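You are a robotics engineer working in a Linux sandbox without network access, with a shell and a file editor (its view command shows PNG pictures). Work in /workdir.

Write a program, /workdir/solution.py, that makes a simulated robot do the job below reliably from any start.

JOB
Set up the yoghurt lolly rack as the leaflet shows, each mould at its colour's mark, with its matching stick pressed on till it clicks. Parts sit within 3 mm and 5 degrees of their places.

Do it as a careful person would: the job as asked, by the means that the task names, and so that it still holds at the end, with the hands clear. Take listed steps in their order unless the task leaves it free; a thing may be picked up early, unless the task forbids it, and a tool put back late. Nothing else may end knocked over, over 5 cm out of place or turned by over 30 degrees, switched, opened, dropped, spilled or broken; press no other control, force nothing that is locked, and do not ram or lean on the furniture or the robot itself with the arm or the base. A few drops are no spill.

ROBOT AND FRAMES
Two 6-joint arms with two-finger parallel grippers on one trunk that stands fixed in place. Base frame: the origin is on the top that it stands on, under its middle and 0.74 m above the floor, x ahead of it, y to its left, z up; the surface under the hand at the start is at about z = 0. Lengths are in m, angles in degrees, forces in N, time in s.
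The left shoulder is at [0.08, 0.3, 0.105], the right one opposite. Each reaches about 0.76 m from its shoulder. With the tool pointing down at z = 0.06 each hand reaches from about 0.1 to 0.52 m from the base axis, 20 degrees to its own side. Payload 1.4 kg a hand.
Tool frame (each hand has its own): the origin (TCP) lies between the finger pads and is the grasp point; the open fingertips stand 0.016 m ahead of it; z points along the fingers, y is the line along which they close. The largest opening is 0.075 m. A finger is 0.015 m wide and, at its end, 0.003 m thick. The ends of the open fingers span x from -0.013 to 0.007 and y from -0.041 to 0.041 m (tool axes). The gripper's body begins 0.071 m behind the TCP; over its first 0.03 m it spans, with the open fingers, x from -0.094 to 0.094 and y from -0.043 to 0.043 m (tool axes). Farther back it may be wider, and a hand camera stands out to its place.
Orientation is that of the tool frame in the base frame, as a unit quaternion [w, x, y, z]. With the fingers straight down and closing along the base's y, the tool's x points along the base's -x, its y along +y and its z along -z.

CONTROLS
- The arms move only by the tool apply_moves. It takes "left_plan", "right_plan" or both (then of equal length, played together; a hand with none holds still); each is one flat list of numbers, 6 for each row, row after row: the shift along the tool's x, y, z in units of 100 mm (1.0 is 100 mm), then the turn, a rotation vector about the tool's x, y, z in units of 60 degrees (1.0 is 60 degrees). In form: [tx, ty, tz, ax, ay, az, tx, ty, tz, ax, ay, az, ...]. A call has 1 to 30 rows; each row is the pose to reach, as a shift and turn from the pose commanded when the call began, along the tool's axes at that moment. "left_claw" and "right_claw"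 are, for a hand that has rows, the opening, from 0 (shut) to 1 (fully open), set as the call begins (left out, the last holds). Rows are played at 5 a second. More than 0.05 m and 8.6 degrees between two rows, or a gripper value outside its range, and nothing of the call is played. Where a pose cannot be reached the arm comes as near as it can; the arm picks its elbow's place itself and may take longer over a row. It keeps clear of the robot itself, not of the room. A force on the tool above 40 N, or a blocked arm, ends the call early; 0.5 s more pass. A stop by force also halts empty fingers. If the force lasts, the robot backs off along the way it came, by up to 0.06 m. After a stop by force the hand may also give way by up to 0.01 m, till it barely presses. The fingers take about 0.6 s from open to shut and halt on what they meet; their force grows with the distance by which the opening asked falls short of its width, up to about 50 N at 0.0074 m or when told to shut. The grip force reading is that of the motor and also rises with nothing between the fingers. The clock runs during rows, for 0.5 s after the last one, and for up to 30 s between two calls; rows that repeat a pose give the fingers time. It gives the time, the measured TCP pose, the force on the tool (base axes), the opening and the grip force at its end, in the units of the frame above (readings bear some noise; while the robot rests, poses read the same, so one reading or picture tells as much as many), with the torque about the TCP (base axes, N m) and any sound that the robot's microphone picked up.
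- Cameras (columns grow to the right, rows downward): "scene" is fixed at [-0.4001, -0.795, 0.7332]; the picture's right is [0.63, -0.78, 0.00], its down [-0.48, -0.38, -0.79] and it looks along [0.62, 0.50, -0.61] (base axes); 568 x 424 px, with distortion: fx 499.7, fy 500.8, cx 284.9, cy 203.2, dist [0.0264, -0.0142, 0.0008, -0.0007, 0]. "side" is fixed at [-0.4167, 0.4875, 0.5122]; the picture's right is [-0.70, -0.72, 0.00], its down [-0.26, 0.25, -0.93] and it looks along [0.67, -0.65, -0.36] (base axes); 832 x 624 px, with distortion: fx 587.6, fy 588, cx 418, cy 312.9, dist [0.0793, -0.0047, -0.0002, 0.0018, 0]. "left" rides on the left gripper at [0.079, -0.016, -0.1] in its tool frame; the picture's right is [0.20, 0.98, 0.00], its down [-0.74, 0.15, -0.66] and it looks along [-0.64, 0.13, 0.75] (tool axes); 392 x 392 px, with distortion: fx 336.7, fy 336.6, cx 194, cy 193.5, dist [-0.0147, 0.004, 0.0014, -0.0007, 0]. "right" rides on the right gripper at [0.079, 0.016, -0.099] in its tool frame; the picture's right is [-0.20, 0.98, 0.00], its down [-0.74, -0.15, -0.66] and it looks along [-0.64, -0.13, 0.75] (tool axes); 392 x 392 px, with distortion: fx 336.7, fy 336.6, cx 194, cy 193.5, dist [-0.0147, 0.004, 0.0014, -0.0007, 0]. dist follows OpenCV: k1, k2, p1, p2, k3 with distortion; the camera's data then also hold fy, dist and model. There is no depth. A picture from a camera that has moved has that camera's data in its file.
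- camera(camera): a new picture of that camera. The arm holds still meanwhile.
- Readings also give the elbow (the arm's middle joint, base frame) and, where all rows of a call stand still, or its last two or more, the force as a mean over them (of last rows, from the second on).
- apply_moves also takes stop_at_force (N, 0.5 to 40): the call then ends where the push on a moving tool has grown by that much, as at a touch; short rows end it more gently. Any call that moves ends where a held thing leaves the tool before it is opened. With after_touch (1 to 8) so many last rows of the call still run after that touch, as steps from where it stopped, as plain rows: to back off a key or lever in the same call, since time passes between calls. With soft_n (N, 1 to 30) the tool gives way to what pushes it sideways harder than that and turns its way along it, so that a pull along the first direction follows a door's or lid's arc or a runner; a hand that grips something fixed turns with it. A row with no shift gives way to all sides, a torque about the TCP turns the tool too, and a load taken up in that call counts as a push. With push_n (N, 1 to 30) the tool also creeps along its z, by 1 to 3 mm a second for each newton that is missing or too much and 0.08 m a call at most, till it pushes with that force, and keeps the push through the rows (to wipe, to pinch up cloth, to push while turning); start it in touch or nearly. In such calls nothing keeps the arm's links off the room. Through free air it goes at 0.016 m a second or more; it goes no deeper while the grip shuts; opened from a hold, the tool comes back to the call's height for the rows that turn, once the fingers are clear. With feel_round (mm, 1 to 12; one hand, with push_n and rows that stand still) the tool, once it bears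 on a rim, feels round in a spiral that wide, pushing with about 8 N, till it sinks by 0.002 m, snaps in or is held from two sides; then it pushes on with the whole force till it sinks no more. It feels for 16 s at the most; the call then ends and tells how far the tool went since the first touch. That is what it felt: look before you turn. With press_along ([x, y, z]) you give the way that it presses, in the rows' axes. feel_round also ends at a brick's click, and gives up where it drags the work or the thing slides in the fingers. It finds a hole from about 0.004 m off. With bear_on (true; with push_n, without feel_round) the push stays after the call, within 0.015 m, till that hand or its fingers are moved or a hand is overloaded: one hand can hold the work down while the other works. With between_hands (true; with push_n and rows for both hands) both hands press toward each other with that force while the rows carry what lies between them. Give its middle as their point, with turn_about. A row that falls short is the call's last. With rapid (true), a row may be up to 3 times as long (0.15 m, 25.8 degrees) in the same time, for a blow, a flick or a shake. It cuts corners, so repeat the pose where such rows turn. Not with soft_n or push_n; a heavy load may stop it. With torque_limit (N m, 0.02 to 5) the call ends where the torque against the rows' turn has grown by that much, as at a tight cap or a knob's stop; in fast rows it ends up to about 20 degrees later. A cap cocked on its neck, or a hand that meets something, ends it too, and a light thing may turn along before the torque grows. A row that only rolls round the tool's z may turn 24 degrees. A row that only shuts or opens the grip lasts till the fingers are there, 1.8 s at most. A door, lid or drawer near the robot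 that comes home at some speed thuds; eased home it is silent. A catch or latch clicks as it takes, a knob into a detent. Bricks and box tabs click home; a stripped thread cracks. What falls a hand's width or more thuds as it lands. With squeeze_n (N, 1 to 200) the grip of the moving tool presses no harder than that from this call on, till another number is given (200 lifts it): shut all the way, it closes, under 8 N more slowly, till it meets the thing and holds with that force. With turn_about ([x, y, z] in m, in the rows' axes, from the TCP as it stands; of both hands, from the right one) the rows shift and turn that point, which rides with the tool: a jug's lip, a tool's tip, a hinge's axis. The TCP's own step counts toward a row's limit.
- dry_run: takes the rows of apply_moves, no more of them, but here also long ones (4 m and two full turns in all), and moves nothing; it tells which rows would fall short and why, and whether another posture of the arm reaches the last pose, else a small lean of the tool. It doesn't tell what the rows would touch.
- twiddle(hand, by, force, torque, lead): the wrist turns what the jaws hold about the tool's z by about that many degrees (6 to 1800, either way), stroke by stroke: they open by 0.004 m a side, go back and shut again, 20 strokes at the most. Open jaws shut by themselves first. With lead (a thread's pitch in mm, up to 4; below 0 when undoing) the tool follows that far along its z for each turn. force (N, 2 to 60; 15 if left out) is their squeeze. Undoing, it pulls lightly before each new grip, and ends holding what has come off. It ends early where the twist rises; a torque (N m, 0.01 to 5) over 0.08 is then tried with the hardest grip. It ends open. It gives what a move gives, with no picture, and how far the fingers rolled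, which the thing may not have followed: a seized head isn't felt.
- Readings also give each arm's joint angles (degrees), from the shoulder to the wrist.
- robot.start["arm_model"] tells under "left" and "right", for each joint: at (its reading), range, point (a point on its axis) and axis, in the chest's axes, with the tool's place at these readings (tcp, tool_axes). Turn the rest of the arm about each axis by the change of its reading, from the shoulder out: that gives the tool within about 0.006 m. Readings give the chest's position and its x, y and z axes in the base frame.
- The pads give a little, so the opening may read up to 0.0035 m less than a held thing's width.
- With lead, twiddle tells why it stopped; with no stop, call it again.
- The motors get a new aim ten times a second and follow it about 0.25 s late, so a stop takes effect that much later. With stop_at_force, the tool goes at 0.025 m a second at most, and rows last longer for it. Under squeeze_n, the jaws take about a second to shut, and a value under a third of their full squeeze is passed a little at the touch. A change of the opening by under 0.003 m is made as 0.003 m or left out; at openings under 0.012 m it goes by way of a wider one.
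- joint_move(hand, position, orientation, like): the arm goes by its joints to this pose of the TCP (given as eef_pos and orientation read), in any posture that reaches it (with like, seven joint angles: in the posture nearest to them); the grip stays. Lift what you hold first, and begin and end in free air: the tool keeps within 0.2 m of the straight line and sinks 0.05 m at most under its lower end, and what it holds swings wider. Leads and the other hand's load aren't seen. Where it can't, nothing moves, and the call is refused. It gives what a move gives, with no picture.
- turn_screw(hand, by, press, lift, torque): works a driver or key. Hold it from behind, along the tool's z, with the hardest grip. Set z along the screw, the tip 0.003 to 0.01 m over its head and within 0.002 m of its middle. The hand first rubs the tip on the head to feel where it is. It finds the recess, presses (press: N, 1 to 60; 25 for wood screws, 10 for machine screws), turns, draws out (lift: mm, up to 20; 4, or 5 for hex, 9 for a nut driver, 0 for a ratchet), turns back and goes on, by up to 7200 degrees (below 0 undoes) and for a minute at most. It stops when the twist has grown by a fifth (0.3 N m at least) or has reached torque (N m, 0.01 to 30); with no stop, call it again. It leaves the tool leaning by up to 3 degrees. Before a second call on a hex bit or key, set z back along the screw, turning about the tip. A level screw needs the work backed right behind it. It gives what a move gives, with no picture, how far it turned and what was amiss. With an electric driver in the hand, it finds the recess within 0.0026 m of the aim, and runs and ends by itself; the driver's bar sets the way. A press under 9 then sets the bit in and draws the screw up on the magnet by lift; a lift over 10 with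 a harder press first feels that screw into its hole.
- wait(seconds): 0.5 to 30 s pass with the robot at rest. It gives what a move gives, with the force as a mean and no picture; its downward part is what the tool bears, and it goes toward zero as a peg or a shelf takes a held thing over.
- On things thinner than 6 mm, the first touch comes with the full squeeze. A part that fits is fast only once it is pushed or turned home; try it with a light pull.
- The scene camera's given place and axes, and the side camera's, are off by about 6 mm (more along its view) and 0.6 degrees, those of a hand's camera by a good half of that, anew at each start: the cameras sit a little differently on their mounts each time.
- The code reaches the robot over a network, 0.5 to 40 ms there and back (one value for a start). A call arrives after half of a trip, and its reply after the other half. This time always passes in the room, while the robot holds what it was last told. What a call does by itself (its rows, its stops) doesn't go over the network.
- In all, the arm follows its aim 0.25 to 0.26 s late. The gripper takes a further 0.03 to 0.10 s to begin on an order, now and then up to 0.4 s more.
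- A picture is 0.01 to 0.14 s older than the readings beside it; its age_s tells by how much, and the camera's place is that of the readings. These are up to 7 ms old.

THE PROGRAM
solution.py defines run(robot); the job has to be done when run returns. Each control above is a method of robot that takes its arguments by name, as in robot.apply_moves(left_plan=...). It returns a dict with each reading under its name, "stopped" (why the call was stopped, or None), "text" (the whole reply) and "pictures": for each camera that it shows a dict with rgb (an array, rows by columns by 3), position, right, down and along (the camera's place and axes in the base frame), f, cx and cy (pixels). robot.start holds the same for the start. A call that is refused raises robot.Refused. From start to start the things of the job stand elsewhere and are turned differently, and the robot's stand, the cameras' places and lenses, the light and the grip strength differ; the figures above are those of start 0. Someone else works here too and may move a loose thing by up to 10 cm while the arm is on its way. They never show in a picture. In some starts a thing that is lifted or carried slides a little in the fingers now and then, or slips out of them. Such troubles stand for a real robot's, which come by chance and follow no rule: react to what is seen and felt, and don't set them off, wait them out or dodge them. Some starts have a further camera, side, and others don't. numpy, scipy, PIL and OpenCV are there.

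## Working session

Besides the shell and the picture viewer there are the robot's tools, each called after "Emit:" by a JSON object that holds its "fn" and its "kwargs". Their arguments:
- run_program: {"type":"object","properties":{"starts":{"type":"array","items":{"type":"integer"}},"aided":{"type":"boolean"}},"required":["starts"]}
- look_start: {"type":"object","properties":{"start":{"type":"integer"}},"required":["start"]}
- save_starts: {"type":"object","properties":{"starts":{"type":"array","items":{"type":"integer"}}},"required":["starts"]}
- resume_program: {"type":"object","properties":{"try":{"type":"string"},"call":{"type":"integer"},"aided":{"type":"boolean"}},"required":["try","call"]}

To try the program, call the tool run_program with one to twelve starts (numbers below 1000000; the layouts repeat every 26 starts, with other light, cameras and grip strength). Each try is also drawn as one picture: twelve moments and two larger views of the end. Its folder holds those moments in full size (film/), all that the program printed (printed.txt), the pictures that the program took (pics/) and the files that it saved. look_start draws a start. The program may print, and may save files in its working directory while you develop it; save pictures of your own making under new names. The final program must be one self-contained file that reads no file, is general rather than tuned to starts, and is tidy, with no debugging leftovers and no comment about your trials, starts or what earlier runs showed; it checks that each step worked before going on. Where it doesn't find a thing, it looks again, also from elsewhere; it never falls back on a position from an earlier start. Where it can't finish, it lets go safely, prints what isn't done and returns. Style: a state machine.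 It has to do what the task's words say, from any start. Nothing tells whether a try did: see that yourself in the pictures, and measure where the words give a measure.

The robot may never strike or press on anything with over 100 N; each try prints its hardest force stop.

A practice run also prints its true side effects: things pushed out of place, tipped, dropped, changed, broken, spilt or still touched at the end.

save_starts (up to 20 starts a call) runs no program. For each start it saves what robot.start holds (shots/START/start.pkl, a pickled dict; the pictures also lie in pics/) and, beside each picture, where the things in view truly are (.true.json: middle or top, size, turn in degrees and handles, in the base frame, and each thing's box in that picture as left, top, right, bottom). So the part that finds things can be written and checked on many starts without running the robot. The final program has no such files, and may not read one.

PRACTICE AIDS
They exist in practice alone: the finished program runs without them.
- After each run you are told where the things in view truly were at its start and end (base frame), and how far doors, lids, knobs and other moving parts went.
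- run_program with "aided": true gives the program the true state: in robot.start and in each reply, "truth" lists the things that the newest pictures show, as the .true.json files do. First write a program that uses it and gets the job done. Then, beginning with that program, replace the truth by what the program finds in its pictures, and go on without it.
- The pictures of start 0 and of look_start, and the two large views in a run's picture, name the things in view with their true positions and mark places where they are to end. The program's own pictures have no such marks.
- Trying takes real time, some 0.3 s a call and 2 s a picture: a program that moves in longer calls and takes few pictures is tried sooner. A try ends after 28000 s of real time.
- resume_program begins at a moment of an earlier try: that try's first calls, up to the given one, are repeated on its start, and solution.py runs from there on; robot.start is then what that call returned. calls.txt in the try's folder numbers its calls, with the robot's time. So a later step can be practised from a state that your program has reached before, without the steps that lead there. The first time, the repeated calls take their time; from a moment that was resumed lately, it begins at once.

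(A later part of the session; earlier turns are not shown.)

```bash
cd /workdir && cat src/10_geometry.py src/20_parts.py src/40_world.py
```

```text
"""Assembles the yoghurt lolly rack: plate on its posts, five moulds, five sticks.

The arms' readings are off by degrees, so every picture of a known part also
calibrates the arm that took it. Parts are found by fitting their outlines,
grasps and paths are planned against the parts found, and a state machine
checks each step before it takes the next.
"""
import contextlib
import itertools

import cv2
import numpy as np

# --------------------------------------------------------------------------
# Rigid motions. Poses are 4 x 4 matrices; a twist is (rotation, shift).
# --------------------------------------------------------------------------

DEG = np.pi / 180
MM = 1e-3
X, Y, Z = 0, 1, 2
UP = np.array([0.0, 0.0, 1.0])


def shift(x=0.0, y=0.0, z=0.0):
    x, y, z = np.broadcast_arrays(x, y, z)
    pose = np.tile(np.eye(4), x.shape + (1, 1))
    pose[..., 0, 3], pose[..., 1, 3], pose[..., 2, 3] = x, y, z
    return pose


def turn(axis, angle):
    angle = np.asarray(angle, float)
    i, j = (axis + 1) % 3, (axis + 2) % 3
    pose = np.tile(np.eye(4), angle.shape + (1, 1))
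    pose[..., i, i] = pose[..., j, j] = np.cos(angle)
    pose[..., j, i] = np.sin(angle)
    pose[..., i, j] = -pose[..., j, i]
    return pose


def flat(x, y, yaw, z=0.0):
    return shift(x, y, z) @ turn(Z, yaw)


def inverse(pose):
    result = np.array(pose)
    result[..., :3, :3] = np.swapaxes(pose[..., :3, :3], -1, -2)
    result[..., :3, 3:] = -result[..., :3, :3] @ pose[..., :3, 3:]
    return result


def apply(pose, points):
    return np.asarray(points) @ np.swapaxes(pose[..., :3, :3], -1, -2) + (
        pose[..., None, :3, 3] if pose.ndim > 2 else pose[:3, 3])


def from_twist(twist):
    pose = shift(*twist[3:])
    pose[:3, :3] = cv2.Rodrigues(np.array(twist[:3], float))[0]
    return pose


def to_twist(pose):
    r = pose[:3, :3]
    axis = np.array([r[2, 1] - r[1, 2], r[0, 2] - r[2, 0], r[1, 0] - r[0, 1]]) / 2
    sine, cosine = np.linalg.norm(axis), (np.trace(r) - 1) / 2
    if cosine < -0.9:
        return np.r_[cv2.Rodrigues(np.array(r))[0].ravel(), pose[:3, 3]]
    return np.r_[axis * np.arctan2(sine, cosine) / max(sine, 1e-12), pose[:3, 3]]


def adjoint(pose):
    """Takes twists from the axes of `pose` to those of its parent."""
    r, (x, y, z) = pose[:3, :3], pose[:3, 3]
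    result = np.zeros((6, 6))
    result[:3, :3] = result[3:, 3:] = r
    result[3:, :3] = np.array([[0, -z, y], [z, 0, -x], [-y, x, 0]]) @ r
    return result


def difference(a, b):
    """The distance and the angle between two poses."""
    twist = to_twist(inverse(a) @ b)
    return np.linalg.norm(twist[3:]), np.linalg.norm(twist[:3])


def exceeds(a, b, distance, angle):
    """Whether two poses differ by more than this distance or this angle."""
    return np.any(np.greater(difference(a, b), (distance, angle)))


def between(a, b, share):
    return a @ from_twist(to_twist(inverse(a) @ b) * share)


def heading(pose):
    return np.arctan2(pose[1, 0], pose[0, 0])


def spread(degrees, millimetres):
    """The six standard deviations of a twist."""
    return np.r_[np.broadcast_to(degrees, 3) * DEG, np.broadcast_to(millimetres, 3) * MM]


def ramp(value, low, high):
    return np.clip((value - low) / (high - low), 0, 1)


def unit(vectors):
    return vectors / np.maximum(np.linalg.norm(vectors, axis=-1, keepdims=True), 1e-12)


def cross(a, b):
    return a[..., [1, 2, 0]] * b[..., [2, 0, 1]] - a[..., [2, 0, 1]] * b[..., [1, 2, 0]]


def rotation_of(pose):
    return shift(*-pose[:3, 3]) @ pose


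class Boxes:
    """A set of boxes with rounded corners."""

    def __init__(self, boxes):
        self.backs = inverse(np.array([pose for pose, _, _ in boxes]))
        self.halves = np.array([half for _, half, _ in boxes])
        self.radii = np.array([radius for _, _, radius in boxes])

    def distances(self, points, chosen=slice(None)):
        """Signed distances, one row for each chosen box."""
        beyond = np.abs(apply(self.backs[chosen], points)) - self.halves[chosen, None]
        x, y, z = np.moveaxis(beyond, -1, 0)
        outside = np.sqrt(np.maximum(x, 0) ** 2 + np.maximum(y, 0) ** 2 + np.maximum(z, 0) ** 2)
        inside = np.minimum(np.maximum(np.maximum(x, y), z), 0)
        return outside + inside - self.radii[chosen, None]

    def crossings(self, starts, ends, margin):
        """Where segments enter and leave each box, as shares of their lengths."""
        origins = apply(self.backs, starts)
        steps = apply(self.backs, ends) - origins + 1e-12
        halves = (self.halves + 0.85 * self.radii[:, None] + margin)[:, None] * np.sign(steps)
        return np.array([((-halves - origins) / steps).max(-1), ((halves - origins) / steps).min(-1)])

    def hide(self, eye, points, margin=1 * MM):
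        """Which points lie in or behind a box, as seen from the eye."""
        enter, leave = self.crossings(eye[None], points, margin)
        return ((enter < leave) & (enter < 1) & (enter > 0)).any(0)


# --------------------------------------------------------------------------
# The parts, drawn in millimetres. x is a part's long side and z points up.
# --------------------------------------------------------------------------

COLOURS = ("pink", "orange", "yellow", "brown", "blue")  # along the plate's x
PITCH = 64 * MM
SLOTS = {colour: (index - 2) * PITCH for index, colour in enumerate(COLOURS)}
PLATE_ON_REST, PLATE_ON_POSTS, PLATE_THICKNESS = 14 * MM, 50 * MM, 8 * MM
POCKET_FLOOR = 6 * MM
MOULD_HEIGHT = 85 * MM
BLOCK_HEIGHT = 56 * MM
PLUG_DEPTH = 6.5 * MM
LEAFLET_LEAN = 30 * DEG
SHEET = shift(z=5 * MM) @ turn(X, np.pi / 2 - LEAFLET_LEAN) @ shift(y=0.1485)  # in the leaflet
HALF_TURN = turn(Z, np.pi)


def box(size, centre, lean=0.0, radius=0.0):
    """A box with rounded corners: its pose, its half sizes and its radius."""
    return turn(X, lean) @ shift(*np.multiply(centre, MM)), np.multiply(size, MM / 2), radius * MM


def corners_of(part):
    pose, half, _ = part
    return apply(pose, half * list(itertools.product((-1, 1), repeat=3)))


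def ring(length, width, radius, z, steps=4):
    angles = (np.arange(4)[:, None] + np.linspace(0, 1, steps)) * np.pi / 2
    corners = np.array([(1, 1), (-1, 1), (-1, -1), (1, -1)])[:, None] * [
        length / 2 - radius, width / 2 - radius]
    points = (corners + radius * np.stack([np.cos(angles), np.sin(angles)], -1)).reshape(-1, 2)
    return np.c_[points, np.full(len(points), z)] * MM


def beads(start, end, count):
    """A row of balls (x, y, z, radius)."""
    return np.linspace(start, end, count) * MM


def mirrored(balls, *axes):
    for axis in axes:
        balls = np.vstack([balls, balls * np.where(np.arange(4) == axis, -1, 1)])
    return np.unique(balls, axis=0)


BOXES = {
    "mould": [box((43, 23, 42), (0, 0, 21)), box((48.5, 27.2, 43), (0, 0, 63.5))],
    "stick": [box((55.6, 34.3, 3.6), (0, 0, 1.8)), box((44, 21, 6.5), (0, 0, -3.25)),
              box((12, 3.4, 50), (0, 0, -30.6)), box((21, 7.7, 36), (0, 0, 21.5))],
    "plate": [box((374, 58, 8), (0, 0, 4))],
    "base": [box((380, 90, 6), (0, 0, 3)), box((320, 40, 14), (0, 0, 7))]
            + [box(size, (x, 0, size[2] / 2)) for x in (-174, 174)
               for size in ((18, 18, 50), (8, 8, 66))],
    "rest": [box((10, 80, 14), (x, 0, 7)) for x in (-97, 97)],
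    "block": [box((150, 190, 56), (0, 0, 28))],
    "leaflet": [box((420, 40, 297), (0, 20, 148.5), lean=-LEAFLET_LEAN),
                box((420, 150, 60), (0, 118, 30)), box((4000, 400, 4000), (0, 400, 0))],
}

BALLS = {
    "mould": mirrored(np.vstack([beads((9, 0, 10, 10), (11, 0, 72, 13.5), 6),
                                 beads((21, 10, 82, 3), (15.5, 6.5, 3, 3), 2)]), X, Y),
    "stick": mirrored(np.vstack([beads((24, 13, 1.8, 3), (0, 14, 1.8, 3), 3),
                                 beads((25, 0, 1.8, 3), (14, 0, -1, 6), 2),
                                 beads((3, 0, -12, 3), (2, 0, -53, 3), 5),
                                 beads((6, 0, 12, 4), (6, 0, 35.5, 4), 3)]), X, Y),
    "plate": mirrored(np.vstack([beads((0, y, 4, 4), (183, y, 4, 4), 14)
                                 for y in (0, 12, 25)]), X, Y),
}

# Convex pieces, whose joint outline is what a camera sees of a part.
PIECES = {
    "mould": [np.vstack([ring(37.4, 19.4, 5, 0), ring(48.5, 27.2, 6.9, 84.6)])],
    "stick": [np.vstack([ring(55.6, 34.3, 8.2, 0), ring(55.6, 34.3, 8.2, 3.6)]),
              np.vstack([ring(44.9, 21.9, 4, 0), ring(39.3, 18.5, 4, -6.5)]),
              np.vstack([ring(12.1, 3.4, 1.5, 0, 2), ring(12.1, 3.4, 1.5, -51.6, 2),
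                         ring(8, 2.4, 1, -55.6, 2)]),
              np.vstack([ring(18.1, 7.9, 2.5, 3.6, 3), ring(21.9, 7.7, 2.5, 35.4, 3),
                         ring(15.6, 6.3, 2, 39.5, 3)])],
}

MARKS = {colour: [ring(53, 13, 0, 8, 1) + [x, 0.0216, 0],
                  np.vstack([ring(53, 1, 0, z, 1) for z in (0, 8)]) + [x, -0.029, 0]]
         for colour, x in SLOTS.items()}

FINGER = np.array([(4.8, 0.3, 16.3), (5.9, 2.6, 15.8), (-6.5, -0.2, 14.9), (8.9, -0.1, 8.3),
                   (6.1, 7.3, -11.2), (-25.9, 0.7, -7.3), (10.2, 4.3, -68), (5.3, 25.3, -54.5),
                   (-67.1, 2.7, -54.4), (4.4, 25.5, -68)]) * MM


def finger_pieces(gap):
    fingers = [(FINGER + [0, gap / 2, 0]) * [1, side, 1] for side in (1, -1)]
    return [piece for finger in fingers for piece in (finger[:6], finger[3:])]


# The camera pole in the middle of the robot, and the foot of each arm.
STAND = [box((0, 50, 110), (0, 0, 0), radius=52),
         (turn(Y, -21 * DEG) @ shift(z=0.5), np.array([0, 0, 0.42]), 0.035)]
FOOT = [box((0, 0, 120), (0, 0, 20), radius=42), box((80, 200, 6), (0, 0, 3)),
        box((0, 0, 0), (0, 0, 98), radius=65)]


# --------------------------------------------------------------------------
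# What is known of the room. The arms' errors and the places of the things are
# adjusted together, so that they explain all pictures taken so far.
# --------------------------------------------------------------------------

LEVEL = spread((0.1, 0.1, 30), (50, 50, 0.2))  # how well a resting place is known, in room axes
ROUGHLY_LEVEL = spread((4, 4, 30), (50, 50, 2))
PICTURE_NOISE = spread(0.12, 0.4)  # of an arm's pose, beyond its modelled errors
FIT_NOISE = spread(0.12, 0.15)
NUDGE = spread(0.5, 0.8)  # what a thing may have moved by unnoticed
JUST_PUT = spread((2, 2, 3), (2, 2, 3))
PUSHED = spread((4, 4, 6), (6, 6, 4))
# How well a grip is known, in the tool's axes: once seen, just taken, and after a slip.
HOLDS = (spread(0.15, 0.15), spread((0.8, 1.5, 0.8), (0.8, 0.5, 0.8)), spread((5, 10, 5), (6, 1, 7)))
PICTURES_KEPT = 18
SURELY_GONE = 3  # misses


class Place:
    """Where a thing rests for a while. Its twists are in room axes, about its origin."""

    def __init__(self, pose, doubt):
        self.pose, self.first_guess, self.doubt = pose, pose, doubt
        self.columns = None

    def drift(self):
        turned = to_twist(self.pose @ inverse(self.first_guess))[:3]
        return np.r_[turned, self.pose[:3, 3] - self.first_guess[:3, 3]]


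class Thing:
    def __init__(self, kind, colour=None):
        self.kind, self.colour = kind, colour
        self.name = f"{colour} {kind}" if colour else kind
        self.model = model_of(kind, colour)
        self.place = None  # while it rests somewhere known
        self.holder = self.grasp = None  # while it is held: the arm, and the grasp that it took
        self.grip = None  # its pose in the tool's axes
        self.fit = None  # the latest good one
        self.misses = 0  # how many pictures in a row should have shown it, and did not
        self.fitted = False  # it sits where it belongs
        self.clicked = False  # a stick has snapped onto its mould

    @property
    def pose(self):
        return self.holder.pose() @ self.grip if self.holder else self.place.pose

    @property
    def lost(self):
        return self.misses >= (SURELY_GONE if self.fitted else 1)

    @property
    def missing(self):
        return not self.holder and (self.lost or not self.place)

    def shown_in(self, view):
        return self.fit is not None and self.fit.view is view

    def seen_in(self, view):
        """Its pose as this view shows it, or else as all views do."""
        return self.fit.room_pose() if self.shown_in(view) else self.pose

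    def boxes(self, pose=None):
        pose = self.pose if pose is None else pose
        return [(pose @ part, half, radius) for part, half, radius in BOXES[self.kind]]


class World:
    def __init__(self, start):
        self.arms = [Arm(side, start) for side in ("left", "right")]
        self.plate, self.base, self.rest, self.block, self.leaflet = (
            Thing(kind) for kind in ("plate", "base", "rest", "block", "leaflet"))
        self.moulds = [Thing("mould", colour) for colour in COLOURS]
        self.sticks = [Thing("stick", colour) for colour in COLOURS]
        self.things = [self.plate, self.base, self.rest, self.block, self.leaflet,
                       *self.moulds, *self.sticks]
        for index, arm in enumerate(self.arms):
            arm.columns = np.arange(ERROR_COUNT) + index * ERROR_COUNT
        self.views, self.places = [], []
        self.covariance = np.diag(np.tile(ERROR_SPREAD, 2) ** 2)

    def put(self, thing, pose, doubt, fit=None):
        """Gives a thing a new place, near this pose and as the fit shows it."""
        former, thing.place, thing.fit, thing.misses = thing.place, Place(pose, doubt), None, 0
        thing.place.columns = len(self.covariance) + np.arange(6)
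        self.places.append(thing.place)
        self.covariance = np.pad(self.covariance, (0, 6))
        self.covariance[-6:, -6:] = np.diag(np.minimum(doubt, spread(4, 5)) ** 2)
        if fit:
            thing.place.pose, thing.fit = fit.room_pose(), fit
            self.record(fit, thing.place)
            self.adjust(2)
        if thing is self.plate and thing.fitted:  # the rack moves as a whole
            for part in [self.base] + [part for part in self.moulds + self.sticks if part.fitted]:
                self.put(part, thing.pose @ inverse(former.pose) @ part.pose, JUST_PUT)

    def support_of(self, thing):
        if thing.kind == "stick":
            return self.moulds[COLOURS.index(thing.colour)]
        return self.plate if thing.kind == "mould" else self.base

    def goals(self, thing):
        """The poses in which a part sits as the leaflet shows."""
        support = self.support_of(thing)
        support = self.goals(support)[0] if thing.clicked else support.pose
        if thing.kind == "plate":
            goal = support @ shift(z=PLATE_ON_POSTS)
            return [goal if goal[:3, X] @ self.leaflet.pose[:3, X] > 0 else goal @ HALF_TURN]
        goal = support @ (shift(z=MOULD_HEIGHT) if thing.kind == "stick"
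                          else shift(SLOTS[thing.colour], 0, POCKET_FLOOR - PLATE_ON_POSTS))
        return [goal, goal @ HALF_TURN]

    def nearest_goal(self, thing):
        return min(self.goals(thing), key=lambda goal: difference(goal, thing.pose)[1])

    def buried(self, thing):
        """Whether a thing is mostly hidden by the part that has been put on it."""
        return any((part.fitted or part.clicked) and self.support_of(part) is thing
                   for part in (self.plate, *self.sticks))

    def other(self, arm):
        return self.arms[arm is self.arms[0]]

    def take(self, thing, arm, grasp, grip):
        arm.held, thing.holder, thing.grasp, thing.place = thing, arm, grasp, None
        thing.grip, thing.fit, thing.misses, thing.fitted, arm.offering = grip, None, 0, False, None

    def let_go(self, thing, pose, doubt=JUST_PUT, fit=None):
        thing.holder.held, thing.holder = None, None
        self.put(thing, pose, doubt, fit)

    def hold_out(self, thing, view):
        """From now on a held part counts as resting in the air, where this view shows it."""
        thing.holder.offering = thing.grasp, thing.grip
        self.let_go(thing, thing.pose, PUSHED, thing.fit if thing.shown_in(view) else None)

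    def aim_error(self, view):
        """How far off the direction of a view may be."""
        slopes, columns = view.jacobian[:3], view.arm.columns
        return np.sqrt(np.trace(slopes @ self.covariance[np.ix_(columns, columns)] @ slopes.T))

    def on_table(self, points):
        depth = apply(inverse(self.leaflet.pose), points)[..., 1] if self.leaflet.place else 0
        return (depth < 0.22) & (depth > -0.65) & self.within_reach(points[..., :2], 0.85)

    def promise(self, points):
        """How likely a thing is to lie at each of these points: most of all in the open, near the rack."""
        if not self.leaflet.place:
            return np.ones(len(points))
        furniture = [part for thing in (self.leaflet, self.block) if thing.place for part in thing.boxes()]
        free = Boxes(furniture).distances(points).min(0) > 0
        nearness = ramp(np.linalg.norm(points - self.rest.pose[:3, 3], axis=1), 0.75, 0.5)
        return self.on_table(points) * (0.05 + 0.95 * free * nearness)

    def within_reach(self, spots, reach):
        return np.min([np.linalg.norm(spots - arm.foot[:2, 3], axis=-1) for arm in self.arms], 0) < reach

    def boxes(self, but=(), mover=None):
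        """The room's furniture, the robot's stand, and all things at rest."""
        boxes = STAND + [(arm.foot @ pose, half, radius) for arm in self.arms if arm is not mover
                         for pose, half, radius in FOOT]
        return boxes + [part for thing in self.things if thing.place and thing not in but
                        for part in thing.boxes()]

    def blockers(self, view, thing):
        but = (thing, self.rest, self.base) if thing is self.plate else (thing,)
        held = view.arm.held.boxes() if view.arm.held not in (None, thing) else []
        return Boxes(self.boxes(but) + held + view.arm_boxes)

    def slopes(self, view, pose):
        """How a pose in the view changes with the camera's twist and with that of its place."""
        return -adjoint(inverse(pose) @ view.pose), adjoint(inverse(rotation_of(pose)))

    def fit_at(self, view, thing, pose, doubt=None):
        """Fits a thing at its place or, given a doubt, at a pose that is only supposed."""
        by_camera, by_place = self.slopes(view, pose)
        slopes, columns = by_camera @ view.jacobian, view.arm.columns
        if doubt is None:
            slopes, columns, doubt = np.c_[slopes, by_place], np.r_[columns, thing.place.columns], NUDGE
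        covariance = (slopes @ self.covariance[np.ix_(columns, columns)] @ slopes.T
                      + by_camera * PICTURE_NOISE ** 2 @ by_camera.T + by_place * doubt ** 2 @ by_place.T)
        return Fit(view, thing.model, inverse(view.pose) @ pose, covariance,
                   self.blockers(view, thing), self.coloured(view, thing.colour, thing))

    def coloured(self, view, colour, but=None):
        """The pixels in which the known things of a colour should show."""
        mask = np.zeros(view.size[::-1], np.uint8)
        for thing in self.things:
            if colour and thing is not but and (thing.holder or thing.place and not thing.lost):
                pieces = MARKS[colour] if thing is self.plate else PIECES[thing.kind] if thing.colour == colour else []
                mask |= shadow(view, thing.pose, pieces) if pieces else 0
        return mask

    def fit_held(self, view, thing, grip, doubt):
        slopes = adjoint(inverse(grip))
        return Fit(view, thing.model, inverse(view.arm.mount) @ grip, slopes * doubt ** 2 @ slopes.T,
                   self.blockers(view, thing), self.coloured(view, thing.colour, thing), bool(thing.colour))

    def sight_held(self, view, thing):
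        """Fits the thing in the hand that took the picture, supposing no more slip than it takes."""
        *fits, slipped = (self.fit_held(view, thing, thing.grip, doubt) for doubt in HOLDS[thing.fit is None:])
        best = max(fit.share for fit in fits)
        fit = next((fit for fit in fits if fit.good(max(best - 0.12, 0.45))), fits[-1])
        if slipped.good(max(0.7, fit.share + 0.2) if fit.good(0.45) else 0.6):
            fit = slipped
        thing.misses = int(fit.absent() and slipped.absent())
        if fit.good(0.6 if fit.lenient else 0.5):
            thing.fit, thing.grip = fit, view.arm.mount @ fit.pose
        return fit

    def add_view(self, picture, arm):
        view = View(picture, arm, self.other(arm).boxes() + arm.boxes()[:len(LINK_BALLS[0][1])])
        earlier = [other for other in self.views if other.arm is arm and abs(other.gap - view.gap) < 0.02]
        self.views.append(view)
        for old in self.views[:-PICTURES_KEPT]:
            old.forget_picture()
        if arm.held is None and len(earlier) < 4:
            columns, slopes = arm.columns[MOUNT], adjoint(arm.mount)
            covariance = slopes @ self.covariance[np.ix_(columns, columns)] @ slopes.T
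            fit = Fit(view, Outline(finger_pieces(view.gap), "dark"), inverse(arm.mount),
                      covariance + np.diag(spread(0.3, 0.5) ** 2))
            if fit.good(0.45):
                self.record(fit, None)
                self.adjust()
        view.cover_gripper()
        self.mask_wood(view)
        return view

    def mask_wood(self, view):
        for thing in (self.block, self.rest):
            if thing.place:
                view.discount_wood(shadow(view, shift(), [corners_of(part) for part in thing.boxes()]))

    def record(self, fit, place):
        """Keeps a fit of the thing at this place, or of the fingers, for the adjustment."""
        noise = FIT_NOISE * (1 if place else 3)
        blur = np.eye(6) + fit.root[:, :6] * noise ** 2 @ fit.root[:, :6].T
        root = np.linalg.solve(np.linalg.cholesky(blur), fit.root)
        fit.view.sightings.append((place, inverse(fit.pose), root))
        fit.view.weight = None

    def sight(self, view, thing):
        """Looks for a thing at its place; returns the fit, good or not."""
        fit = self.fit_at(view, thing, thing.place.pose)
        if fit.good() and not any(place is thing.place for place, _, _ in view.sightings):
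            self.record(fit, thing.place)
            thing.fit, thing.misses = fit, 0
        return fit

    def update(self, view):
        """Fits the things that a new view should show."""
        if view.arm.held:
            self.sight_held(view, view.arm.held)
        fits = {}
        for thing in self.things:
            if thing.place and thing.model and not self.buried(thing):
                fits[thing] = self.sight(view, thing)
                if fits[thing].good() and self.aim_error(view) > 0.7 * DEG:
                    self.adjust(2)
        for thing, fit in fits.items():
            if not fit.good(0.7) and not self.follow(view, thing, fit):
                thing.misses += fit.absent()
        if view.sightings:
            self.adjust()

    def follow(self, view, thing, fit):
        """Moves a thing to where a close view shows it far better than at its place."""
        awaited = view.arm.held and self.support_of(view.arm.held) is thing
        if thing is self.leaflet or thing.colour and thing.fitted and not awaited:
            return False
        if thing is self.plate and any(part.fitted and part.shown_in(view) for part in self.moulds + self.sticks):
            return False
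        if fit.count < 50 or fit.pose[2, 3] > 0.35 or self.aim_error(view) > 0.4 * DEG:
            return False
        on_the_level = thing.place.doubt is LEVEL or not thing.colour
        doubt = LEVEL if on_the_level else PUSHED
        wider = self.fit_at(view, thing, thing.pose, np.minimum(doubt, PUSHED))
        better = wider.good(max(0.75, fit.share + 0.25 if fit.surprise < 5 else 0)) and wider.count >= 50
        if better:
            view.sightings = [sighting for sighting in view.sightings if sighting[0] is not thing.place]
            self.put(thing, thing.pose, doubt, wider)
        return better

    def equations(self, view):
        """A view's whitened misfits, their slopes, and the unknowns that these belong to."""
        count = len(view.sightings)
        misfits, slopes = np.zeros(6 * count), np.zeros((6 * count, ERROR_COUNT + 6 * count))
        shared, columns = np.zeros((6 * count, 6)), [view.arm.columns]
        for index, (place, back, root) in enumerate(view.sightings):
            rows = slice(6 * index, 6 * index + 6)
            if place:
                by_camera, by_place = self.slopes(view, place.pose)
                pose, shared[rows] = inverse(view.pose) @ place.pose, root[:, :6] @ by_camera
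                slopes[rows, :ERROR_COUNT] = shared[rows] @ view.jacobian
                slopes[rows, ERROR_COUNT + rows.start:][:, :6] = root[:, :6] @ by_place
            else:
                pose = inverse(view.arm.mount)
                slopes[rows, MOUNT] = -root[:, :6] @ adjoint(view.arm.mount)
            columns.append(place.columns if place else np.full(6, -1))
            misfits[rows] = root @ np.r_[to_twist(back @ pose), 1]
        whiten = np.linalg.inv(np.linalg.cholesky(np.eye(6 * count) + shared * PICTURE_NOISE ** 2 @ shared.T))
        columns = np.concatenate(columns)
        return whiten @ misfits, whiten @ slopes[:, columns >= 0], columns[columns >= 0]

    def adjust(self, rounds=1):
        doubts = np.concatenate([ERROR_SPREAD] * 2 + [place.doubt for place in self.places])
        for _ in range(rounds):
            drifts = [arm.errors - USUAL_ERRORS for arm in self.arms] + [p.drift() for p in self.places]
            normal, gradient = np.diag(doubts ** -2.0), np.concatenate(drifts) / doubts ** 2
            for view in self.views:
                if view.sightings:
                    misfits, slopes, columns = self.equations(view)
                    view.weight = 1 / (1 + np.mean(misfits ** 2) / 4) if view.weight else 1.0
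                    normal[np.ix_(columns, columns)] += view.weight * slopes.T @ slopes
                    gradient[columns] += view.weight * slopes.T @ misfits
            self.covariance = np.linalg.inv(normal)
            step = -self.covariance @ gradient
            for arm in self.arms:
                arm.set_errors(arm.errors + step[arm.columns])
            for place in self.places:
                place.pose = shift(*place.pose[:3, 3]) @ from_twist(step[place.columns]) @ rotation_of(place.pose)
            for view in self.views:
                view.refresh()
```

```bash
cd /workdir && cat src/45_search.py; cat dev/lib.py; cat dev/p36.py
```

```text
# --------------------------------------------------------------------------
# Finding things whose place is unknown: rough guesses, then fits in all views.
# --------------------------------------------------------------------------

def resting(kind, rotation, support=0.0):
    """A part turned this way with its lowest point on a support, its middle over the origin."""
    corners = apply(rotation, np.vstack(PIECES[kind]))
    x, y, _ = (corners.max(0) + corners.min(0)) / 2
    return shift(-x, -y, support - corners[:, 2].min()) @ rotation


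# How a part may rest: its pose, the span of headings that differ, and how surely it does so.
RESTS = {
    "mould": [(shift(), 180, LEVEL), (resting("mould", turn(X, 92.6 * DEG)), 360, ROUGHLY_LEVEL),
              (resting("mould", turn(Y, 93.7 * DEG)), 360, ROUGHLY_LEVEL)],
    "stick": [(shift(z=BLOCK_HEIGHT + PLUG_DEPTH), 180, ROUGHLY_LEVEL)] + [
        (resting("stick", turn(X, tilt * DEG)), 360, ROUGHLY_LEVEL) for tilt in (74, 90, 112)],
}
TUMBLES = [turn(X, tilt * DEG) @ turn(Z, roll * DEG) for tilt in range(12, 180, 22) for roll in (0, 45, 90, 135)]
TUMBLED = spread(12, 12)


def blobs(mask, least):
    count, labels, stats, centres = cv2.connectedComponentsWithStats(mask.astype(np.uint8))
    order = sorted(range(1, count), key=lambda index: -stats[index, 4])[:8]
    return [(labels == index, centres[index]) for index in order if stats[index, 4] >= least]


def colour_mask(view, colour):
    return (view.features[CHANNELS[colour]] > 0.5) & ~view.covered


def plate_guesses(view, height):
    """Poses of the plate that put its colour marks on patches of their colours."""
    marks = [(index - 2, view.on_level(centre, height + PLATE_THICKNESS))
             for index, colour in enumerate(COLOURS) for _, centre in blobs(colour_mask(view, colour), 20)]
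    guesses = []
    for (i, first), (j, second) in itertools.combinations(marks, 2):
        if i < j and abs(np.linalg.norm(second - first) / ((j - i) * PITCH) - 1) < 0.25:
            x, y, _ = (first + second) / 2
            pose = flat(x, y, np.arctan2(*(second - first)[1::-1]), height) @ shift(-(i + j) / 2 * PITCH, -0.0216)
            support = {k for k, point in marks
                       if np.linalg.norm(apply(pose, (k * PITCH, 0.0216, PLATE_THICKNESS)) - point) < 0.016}
            guesses.append((len(support) + (j - i) / 10, pose))
    return distinct([pose for _, pose in best_of(guesses, len(guesses))], 3)


def distinct(poses, count):
    chosen = []
    for pose in poses:
        if all(exceeds(pose, other, 0.025, 0.3) for other in chosen):
            chosen.append(pose)
            if len(chosen) == count:
                break
    return chosen


def probes(kind):
    """Pairs of points of which the first is stronger than the second in the thing's channel."""
    if kind == "base":
        pairs = [((x, 0, 12), other) for x in (-96, -32, 32, 96)
                 for other in ((x - 32, 0, 10), (x + 32, 0, 10), (x, 33, 7), (x, -33, 7))]
        return np.array(pairs) * MM, "dark"
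    length, width = (150, 190) if kind == "block" else (420, 297)
    edge = edge_loop(length, width, 0, (0, 0, 0), "wood", spacing=(length + width) / 9)
    pairs = edge[:, None, :3] + edge[:, None, 3:6] * [[-0.012], [0.012]]
    if kind == "block":
        return np.vstack([pairs, pairs + [0, 0, BLOCK_HEIGHT]]), "wood"
    return apply(SHEET, pairs), "light"


def sweep_guesses(kind, views, spots, headings, known):
    """The poses on the table at which all views together, or any one, agree best with the thing's probes."""
    pairs, channel = probes(kind)
    scores, guesses = np.zeros((len(views), len(headings), len(spots)), np.float32), []
    for view, rows in zip(views, scores):
        back = inverse(view.pose)
        seen = apply(back, np.c_[spots, np.zeros(len(spots))]).astype(np.float32)
        near = (np.abs(view.project(seen) - view.centre) < 0.8 * view.size).all(1) & (seen[:, 2] > 0.05)
        if not near.any():
            continue
        hidden = view.covered | (shadow(view, shift(), known) > 0)
        feature = np.where(hidden, np.nan, view.features[CHANNELS[channel]])
        camera = np.c_[np.diag(view.focal), view.centre]
        camera = np.r_[camera, [(0, 0, 1)]].astype(np.float32)
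        for row, angle in zip(rows, headings):
            offsets = (apply(turn(Z, angle), pairs.reshape(-1, 3)) @ back[:3, :3].T).astype(np.float32)
            x, y, depth = (camera @ seen[near].T)[..., None] + (camera @ offsets.T)[:, None]
            depth = np.maximum(depth, np.float32(0.01))
            values = cv2.remap(feature, x / depth, y / depth, cv2.INTER_NEAREST, borderValue=np.nan)
            steps = cv2.patchNaNs(values[:, ::2] - values[:, 1::2], 0)
            row[near] += np.clip(steps, -0.8, 0.8).sum(1)
    for ratings in (scores.sum(0), scores.max(0)):
        best = np.unravel_index(np.argsort(-ratings, axis=None)[:400], ratings.shape)
        guesses += distinct([flat(*spots[spot], headings[angle]) for angle, spot in zip(*best)], 4)
    return distinct(guesses, 8)


def grid(frame, xs, ys, step):
    x, y = np.meshgrid(np.arange(*xs, step), np.arange(*ys, step))
    return apply(frame, np.c_[x.ravel(), y.ravel(), 0 * x.ravel()])[:, :2]


class Patch:
    """A patch of a part's colour in a view, against which outlines are matched."""

    def __init__(self, view, mask, centre, depth):
        self.view, self.centre = view, centre
        half = 0.075 / depth * view.focal[0]
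        self.corner, self.scale = centre - half, 28 / half
        warp = np.c_[np.eye(2) * self.scale, (0.5 - self.corner) * self.scale - 0.5]
        self.target, self.shown = (cv2.warpAffine(pixels.astype(np.float32), warp, (56, 56))
                                   for pixels in (mask, ~view.covered))
        self.middle = centroid(self.target)

    def draw(self, pieces, pose):
        return shadow(self.view, pose, pieces, self.corner, self.scale, self.target.shape) * self.shown

    def overlap(self, drawn):
        return np.minimum(drawn, self.target).sum() / max(np.maximum(drawn, self.target).sum(), 1)

    def match(self, pieces, pose):
        """Slides a pose on its level till the outline lies on the patch; returns the overlap and the pose."""
        pixel, middle = self.centre, apply(pose, np.vstack(pieces)).mean(0)
        for _ in range(3):
            moved = shift(*(self.view.on_level(pixel, middle[Z]) - middle)) @ pose
            drawn = self.draw(pieces, moved)
            miss = self.middle - centroid(drawn)
            if not drawn.any() or np.abs(miss).max() < 0.7:
                break
            pixel = pixel + miss / self.scale
        return self.overlap(drawn), moved

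    def resting_guesses(self, kind):
        """For each way in which a part may rest, the best poses with their overlap and doubt."""
        for rest, span, doubt in RESTS[kind]:
            pieces = PIECES[kind][::3] if rest[Z, Z] > 0.9 else PIECES[kind]
            matches = [self.match(pieces, turn(Z, angle * DEG) @ rest) for angle in range(0, span, 15)]
            yield from ((*match, doubt) for match in best_of(matches, 2))

    def tumbled_guesses(self, kind, height):
        """The best poses of a part that is turned any way, with its middle at this height."""
        lowered = shift(z=-np.vstack(PIECES[kind])[:, Z].mean())
        matches = [self.match(PIECES[kind], flat(0, 0, angle * DEG, height) @ tumble @ lowered)
                   for tumble in TUMBLES for angle in range(0, 360, 20)]
        return [(*match, TUMBLED) for match in best_of(matches, 8)]


def centroid(mask):
    moments = cv2.moments(mask)
    return np.array([moments["m10"], moments["m01"]]) / max(moments["m00"], 1e-6)


def best_of(rated, count):
    return sorted(rated, key=lambda entry: -entry[0])[:count]


class Finder:
    """Searches a set of views, all taken since anything was last moved."""

    def __init__(self, world, views):
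        self.world, self.views = world, views[-PICTURES_KEPT:]

    def merit(self, thing, pose, doubt, source=None):
        """Refines a guess; returns how well the views bear it out, and the best fit."""
        rough = doubt if doubt is TUMBLED else np.minimum(doubt, spread(7, 7))
        fits = [self.world.fit_at(view, thing, pose, rough) for view in ([source] if source else self.views)]
        first = max(fits, key=lambda fit: fit.count * fit.share ** 2)
        if not first.good(0.5):
            return 0, first
        pose = first.room_pose()
        fits = [first] + [self.world.fit_at(view, thing, pose, np.minimum(doubt, spread(3, 2)))
                          for view in self.views if view is not first.view]
        return sum(min(fit.count, 100) * fit.showing * (fit.share - 0.55) for fit in fits), first

    def accept(self, guesses):
        """Puts a thing at the best of the guesses (thing, pose, doubt, source), if one is good."""
        rated = [(*self.merit(*guess), guess) for guess in guesses]
        merit, fit, guess = max(rated, key=lambda rating: rating[0], default=(0, None, None))
        if merit > 12:
            self.world.put(*guess[:3], fit)
            self.survey([guess[0]])
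        return merit > 12

    def survey(self, things):
        """Fits these things in every view, and adjusts."""
        for view in self.views:
            rough = self.world.aim_error(view) > 0.7 * DEG
            if any([self.world.sight(view, thing).good() for thing in things if thing.place]) and rough:
                self.world.adjust(2)
        self.world.adjust(2)

    def plate(self):
        world, plate = self.world, self.world.plate
        heights = (PLATE_ON_REST, 0, PLATE_ON_POSTS) if world.rest.place else (PLATE_ON_REST,)
        fits = [(world.fit_at(view, plate, pose, np.minimum(LEVEL, spread(3, 3))), height)
                for view in self.views for height in heights for pose in plate_guesses(view, height)]
        fits = [(fit, height) for fit, height in fits if fit.good(0.7) and fit.count > 100]
        if fits:
            best, height = max(fits, key=lambda pair: pair[0].count * pair[0].share ** 3)
            pose = best.room_pose()
            world.put(plate, flat(*pose[:2, 3], heading(pose), height), LEVEL, best)
            self.survey([plate])
            if not world.rest.place:
                world.put(world.rest, shift(z=-height) @ plate.pose, LEVEL)

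    def large(self, thing):
        """The base, the block or the leaflet, which stand round the plate."""
        frame = self.world.rest.pose
        if thing.kind == "leaflet":
            spots = grid(frame, (-0.25, 0.25), (0.02, 0.3), 0.01)
            headings = heading(frame) + np.arange(-24, 25, 2) * DEG
        elif thing.kind == "base":
            spots, headings = grid(frame, (-0.3, 0.3), (-0.4, 0.1), 0.008), np.arange(0, 180, 4) * DEG
        else:
            spots, headings = grid(frame, (-0.7, 0.7), (-0.5, 0.3), 0.012), np.arange(0, 180, 8) * DEG
        others = [other for other in self.world.things if other.place and other.model and not other.lost]
        known = [apply(other.pose, other.model.corners) for other in others]
        room = Boxes([part for other in others if not other.colour for part in other.boxes()] + STAND)
        spots = spots[room.distances(np.c_[spots, np.full(len(spots), 0.015)]).min(0) > 0.035]
        poses = sweep_guesses(thing.kind, self.views, spots, headings, known)
        self.accept([(thing, pose, LEVEL) for pose in poses])

    def recount(self):
        """Makes sure that the base has not been taken to stand one pocket farther along."""
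        base = self.world.base
        poses = [base.pose @ shift(step * PITCH) for step in (0, -1, 1)]
        best = np.argmax([self.merit(base, pose, LEVEL)[0] for pose in poses])
        if best:
            self.accept([(base, poses[best], LEVEL)])

    def patches(self, colour):
        """Patches of a colour that are large enough for a part and not yet explained, largest first."""
        world, found = self.world, []
        for view in self.views:
            world.mask_wood(view)
            explained = cv2.dilate(world.coloured(view, colour), np.ones((7, 7), np.uint8))
            mask = colour_mask(view, colour) & (explained == 0)
            mask = cv2.morphologyEx(mask.astype(np.uint8), cv2.MORPH_CLOSE, np.ones((3, 3), np.uint8))
            for patch, centre in blobs(mask, 60):
                spot = view.on_level(centre, 0.04)
                depth = np.linalg.norm(spot - view.pose[:3, 3])
                area = patch.sum() * depth ** 2 / view.focal.prod()
                if 450e-6 < area < 8000e-6 and world.on_table(spot) and not self.printed(view, patch):
                    rim = cv2.dilate(patch.astype(np.uint8), np.ones((3, 3), np.uint8)).astype(bool) & ~patch
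                    whole = view.shows(np.argwhere(rim)[:, ::-1]).mean()
                    found.append((np.sqrt(patch.sum()) * whole ** 4, view, patch, centre, depth))
        return [Patch(*patch[1:]) for patch in best_of(found, 6)]

    def printed(self, view, patch):
        leaflet = self.world.leaflet
        return leaflet.place and shadow(view, leaflet.pose, leaflet.model.pieces)[patch].mean() > 0.95

    def height_of(self, patch, colour):
        """The height at which the other views show the most of this colour on the ray through a patch."""
        heights, votes = np.arange(0.01, 0.15, 0.004), 0
        points = np.array([patch.view.on_level(patch.centre, height) for height in heights])
        for view in self.views:
            pixels = view.project(apply(inverse(view.pose), points))
            votes = votes + (colour_mask(view, colour)[view.index(pixels)] - 0.3) * view.shows(pixels)
        return heights[votes > votes.max() - 0.1].mean()

    def guesses(self, thing, patch, thorough):
        """Likely poses of a part that shows as this patch, each with its doubt."""
        guesses = list(patch.resting_guesses(thing.kind))
        if thorough and thing.missing:
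            guesses += patch.tumbled_guesses(thing.kind, self.height_of(patch, thing.colour))
        least = max(0.45 if thing.missing else 0.6, max(guess[0] for guess in guesses) - 0.15)
        guesses = [guess[1:] for guess in best_of(guesses, 10 if thorough else 4) if guess[0] > least]
        if self.world.support_of(thing).fitted:
            goal = self.world.goals(thing)[0]
            if patch.overlap(patch.draw(PIECES[thing.kind], goal)) > 0.2:
                guesses += [(goal, JUST_PUT), (shift(z=15 * MM) @ goal, PUSHED)]
        return guesses

    def small(self, colour, thorough=False):
        """The mould and the stick of a colour, if the views do not show them at their places."""
        wanted = [thing for thing in self.world.things if thing.colour == colour and not thing.holder
                  and (thing.missing or not thing.fitted and not any(map(thing.shown_in, self.views)))]
        for rank, patch in enumerate(self.patches(colour) if wanted else ()):
            if self.accept([(thing, *guess, patch.view) for thing in wanted
                            for guess in self.guesses(thing, patch, thorough and rank < 2)]):
                return self.small(colour, thorough)

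    def in_hand(self, thing):
        """A part that has turned in the fingers, in the newest view."""
        view, pieces = self.views[-1], PIECES[thing.kind]
        hand = view.pose @ inverse(view.arm.mount)
        twists = np.random.default_rng(0).normal(size=(2400, 6)) * spread(22, (12, 2, 12))
        twists[::2] *= [0.2, 1, 0.2, 1, 0.5, 1]  # most often it has pivoted between the pads
        rolled = abs(view.gap - thing.grasp["width"]) > 6 * MM
        centre = view.project(apply(inverse(view.arm.mount) @ thing.grip, np.vstack(pieces)).mean(0))
        patch = Patch(view, colour_mask(view, thing.colour), centre, 0.13)
        grips = [from_twist(twist) @ thing.grip @ turn(Z, rolled * (index % 3 - 1) * 80 * DEG)
                 for index, twist in enumerate(twists)]
        grips = [(patch.overlap(patch.draw(pieces, hand @ grip)), grip) for grip in grips]
        fit = max((self.world.fit_held(view, thing, grip, spread(8, 5)) for _, grip in best_of(grips, 10)),
                  key=lambda fit: fit.count * fit.share ** 3)
        if fit.good(0.7) and fit.count >= 60:
            thing.fit, thing.grip, thing.misses = fit, view.arm.mount @ fit.pose, 0

    def everything(self, thorough):
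        world = self.world
        if world.plate.missing:
            self.plate()
        if world.rest.place:
            for thing in (world.leaflet, world.base, world.block):
                if thing.missing:
                    self.large(thing)
            for colour in COLOURS:
                self.small(colour, thorough)
import os;os.environ["OPENBLAS_NUM_THREADS"]="1"
import glob,sys,pickle,json,time
sys.path.insert(0,'/workdir/dev')
for _f in sorted(glob.glob('/workdir/src/*.py')):exec(compile(open(_f).read(),_f,'exec'))
from mont import mont
from truth import things as true_things
np.set_printoptions(precision=3,suppress=True,linewidth=170)
U=np.array([1/DEG]*3+[1000]*3)
def start_of(s):return pickle.load(open(f'/workdir/shots/{s}/start.pkl','rb'))
def bgr(view,k=2,gain=1.3):return cv2.resize(np.clip(view.image[...,::-1]*gain,0,255).astype(np.uint8),None,fx=k,fy=k,interpolation=cv2.INTER_CUBIC)
def dots(im,uv,k=2,col=(0,255,0),r=1):
    for u in np.clip(uv,-999,2999):cv2.circle(im,tuple(np.round((u+.5)*k-.5).astype(int).tolist()),r,col,-1)
def fproj(c,P):
    Xc=apply(inverse(camera_pose(c)),P);z=np.maximum(Xc[:,2],1e-3);x=Xc[:,0]/z;y=Xc[:,1]/z
    k1,k2,p1,p2,k3=c['dist'];r=np.minimum(x*x+y*y,1.5);g=1+k1*r+k2*r*r
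    return np.c_[c['f']*x*g+c['cx'],c['fy']*y*g+c['cy']],z
def boxedges(im,c,boxes,k,col):
    for pose,h,r in boxes:
        V=np.array(list(itertools.product((-1,1),repeat=3)))*(np.minimum(h,1)+r)
        for i in range(8):
            for b in(1,2,4):
                if not i&b:
                    uv,z=fproj(c,apply(pose,np.linspace(V[i],V[i|b],10)))
                    if (z>.05).all():cv2.polylines(im,[np.round(np.clip(uv,-3000,3000)*k).astype(np.int32)],False,col,1,cv2.LINE_AA)
def true_pose(t):
    n=t['name'];yaw=t['yaw']*DEG;x,y,z=t['centre']
    if n=='leaflet':return flat(x,y,yaw)@shift(y=-.0965)
    if n=='slotted plate':return flat(x,y,yaw,z-.004)
    if n=='lolly mould' and t['tilt']<20:return flat(x,y,yaw,z-.0425)
    if n=='lolly stick' and t['tilt']<20:return flat(x,y,yaw,z+.0075)
    if n in('lolly mould','lolly stick'):return None
    return flat(x,y,yaw)
def replay(run):
    "yields (reply with readings, side, picture)"
    last=None
    for tag,r in pickle.load(open(f'/workdir/runs/{run}/log.pkl','rb')):
        if tag[0]!='pic':last=r
        elif tag[1] in('left','right') and last:yield last,tag[1],r['pictures'][tag[1]]
NAMES={'plate':'slotted plate','base':'rack base','block':'stick block','leaflet':'leaflet','mould':'lolly mould','stick':'lolly stick'}
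def centre_of(th):
    c={'mould':(0,0,.0425),'stick':(0,0,-.008),'plate':(0,0,.004),'base':(0,0,.033),'block':(0,0,.028),'leaflet':(0,.0965,.133)}[th.kind];return apply(th.pose,c)
def compare(w,T):
    "errors of the located things against truth, after removing the common shift"
    out=[];pairs=[]
    for th in w.things:
        if th.kind=='rest':continue
        if not th.place:out.append(f'{th.name}:MISSING');continue
        c=centre_of(th);t=min([t for t in T if t['name']==NAMES[th.kind]],key=lambda t:np.linalg.norm(c-t['centre']));pairs.append((th,c,t))
    if not pairs:return ' '.join(out)
    A=np.array([np.r_[c[:2],1] for _,c,_ in pairs]);B=np.array([t['centre'][:2] for _,_,t in pairs]);k=np.linalg.norm(A[:,:2]-B,axis=1)<.04
    M=cv2.estimateAffinePartial2D(A[k,:2],B[k],method=cv2.LMEDS)[0] if k.sum()>2 else np.eye(3)[:2]
    for (th,c,t),a,b in zip(pairs,A,B):
        e=np.r_[M@a-b,c[2]-t['centre'][2]]*1000;yaw=(heading(th.pose)/DEG+np.degrees(np.arctan2(M[1,0],M[0,0]))-t['yaw']+90)%180-90;tilt=np.degrees(np.arccos(th.pose[2,2]))-t['tilt']
        if np.linalg.norm(e)>4 or abs(yaw)>5 or abs(tilt)>6:out.append(f"{th.name}:{e.round(0)} yaw{yaw:.0f} tilt{tilt:.0f}/{t['tilt']}")
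    return f'shift {np.median(A[:,:2]-B,0).round(3)} scale {np.hypot(*M[0,:2]):.3f} '+' '.join(out)
def load_log(run):
    L=pickle.load(open(f'/workdir/runs/{run}/log.pkl','rb'))
    for n,k,r in L[1:]:
        for p in r['pictures'].values():p['rgb']=cv2.imdecode(p['rgb'],1)
    return L
def views_of(run,w=None):
    L=load_log(run);w=w or World(L[0][2]);V=[]
    for n,k,r in L[1:]:
        if n=='camera':
            a=w.arms[k['camera']=='right'];V.append(w.add_view(r['pictures'][a.side],a))
        else:
            for a in w.arms:
                if a.side+'_plan' in k:a.read(r)
    return w,V
def overlay(w,v,k=1.0):
    im=bgr(v,k)
    for th in w.things:
        if (th.place or th.holder) and th.model:
            Z=inverse(v.pose)@th.pose
            if apply(Z,th.model.corners)[:,2].max()>.05:
                P=apply(Z,th.model.trace(v,Z)[0]);P=P[P[:,2]>.03];dots(im,v.project(P),k,(0,255,0) if any(p is th.place for p,_,_ in v.sightings) else(0,0,255),0)
    return im
def load_snaps(run):return {s['call']:s for s in pickle.load(open(f'/workdir/runs/{run}/snap.pkl','rb'))}
def raw_log(run):return pickle.load(open(f'/workdir/runs/{run}/log.pkl','rb'))
def picture_at(L,i):
    (side,p),=L[i][2]['pictures'].items();return side,{**p,'rgb':cv2.imdecode(p['rgb'],1) if p['rgb'].ndim<3 else p['rgb']}
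def world_at(L,s):
    "a world like the snapshot's, and the snapshot's view"
    w=World(L[0][2]);side,p=picture_at(L,s['call']);arm=w.arms[side=='right']
    for a,e,q in zip(w.arms,s['errors'],s['q']):a.set_errors(e);a.q=q
    for t in w.things:
        d=s['things'].get(t.name)
        if d and d['held']:w.take(t,arm,GRASPS[t.kind][0],d['grip'])
        elif d:w.put(t,d['pose'],spread(.3,.5));t.misses=3*d['lost'];t.fitted=d['fitted']
    w.covariance[:110,:110]*=1e-4;arm.gap=s['gap'];v=View(p,arm,w.other(arm).boxes());v.pose=s['camera'];v.cover_gripper();w.mask_wood(v);return w,v
def show(run,calls,cols=4,k=1.0,out='a'):
    L=raw_log(run);S=load_snaps(run);ims=[]
    calls=[c for c in calls if c in S]
    for c in calls:
        s=S[c];w,v=world_at(L,s);im=bgr(v,k,1.15);y=32
        for f in s['fits']:
            dots(im,f['pixels'].astype(float),k,(0,255,0) if f['good'] else(0,0,255),1 if k>1.2 else 0)
            if s['things'][f['name']]['held'] or not f['good']:cv2.putText(im,'%s n%d s%.2f !%.1f'%(f['name'],f['count'],f['share'],f['surprise']),(2,y),0,.4,(255,0,255),1);y+=13
        ims.append(im)
    cv2.imwrite(f'/workdir/tmp/{out}.png',mont(ims,cols,calls))
def rebuild(run,call):
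    "world at the last snapshot before this call, with the arms as at this call"
    L=raw_log(run);S=load_snaps(run);c=max(k for k in S if k<=call);w,v=world_at(L,S[c])
    for i in range(1,call+1):
        n,k,r=L[i]
        for a in w.arms:
            if n=='apply_moves' and a.side+'_plan' in k:a.read(r)
    return w
def limiting(sp,q):
    fr=sp.arm.frames(q);out=[]
    for j,(link,b) in enumerate(sp.bodies):
        d=sp.boxes.distances(apply(fr[link],b[:,:3]))-b[:,3]
        if link<=1:d[-len(FOOT):]=1
        i,k=np.unravel_index(d.argmin(),d.shape);out.append((round(d.min()*1000),'body',j,'ball',int(k),'box',int(i),inverse(sp.boxes.backs[i])[:3,3].round(2)))
    return min(out,key=lambda o:o[0])
exec(open('/workdir/dev/lib.py').read())
run,call,name=sys.argv[1],int(sys.argv[2]),sys.argv[3]
w=rebuild(run,call);th=next(t for t in w.things if t.name==name)
for t in w.sticks:t.clicked=t.fitted
P=Planner(w,th)
print('feet',[a.foot[:3,3] for a in w.arms],'pose',th.pose[:3,3])
s=P.starts();print('starts',np.isfinite(s).sum(1),s.min(1))
for g in w.goals(th):
    c=P.placings(g);print('goal',g[:3,3],'placings',np.isfinite(c).sum(1),c.min(1),'obstr',P.obstructed(g))
    for a in w.arms:
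        G=P.grasps[P.grasps['exact']];lean=np.arccos(np.clip(-G['pose'][:,2,2],-1,1))/DEG
        ok=[a.angles(shift(z=z)@g@G['pose']@shift(z=b),1)[1] for z,b in((0,0),(0,-.03),(.061,0))]
        allok=np.all(ok,0);print(a.side,'r %.3f'%np.linalg.norm((g[:3,3]-a.foot[:3,3])[:2]),[o.sum() for o in ok],allok.sum(),np.unique(lean[allok].round()))
        for i in np.flatnonzero(allok)[:: max(1,allok.sum()//6)]:
            sp=Space(w,a,G['width'][i]+RELEASE_BY,but=[th],more=th.boxes(g),alone=True)
            for z,b in((0,0),(0,-.03),(.061,0)):
                q=a.angles(shift(z=z)@g@G['pose'][i]@shift(z=b),1)[0];print('    ',round(lean[i]),z,b,round(sp.clearance(q[None])[0]*1000,1),end='')
            print()
```

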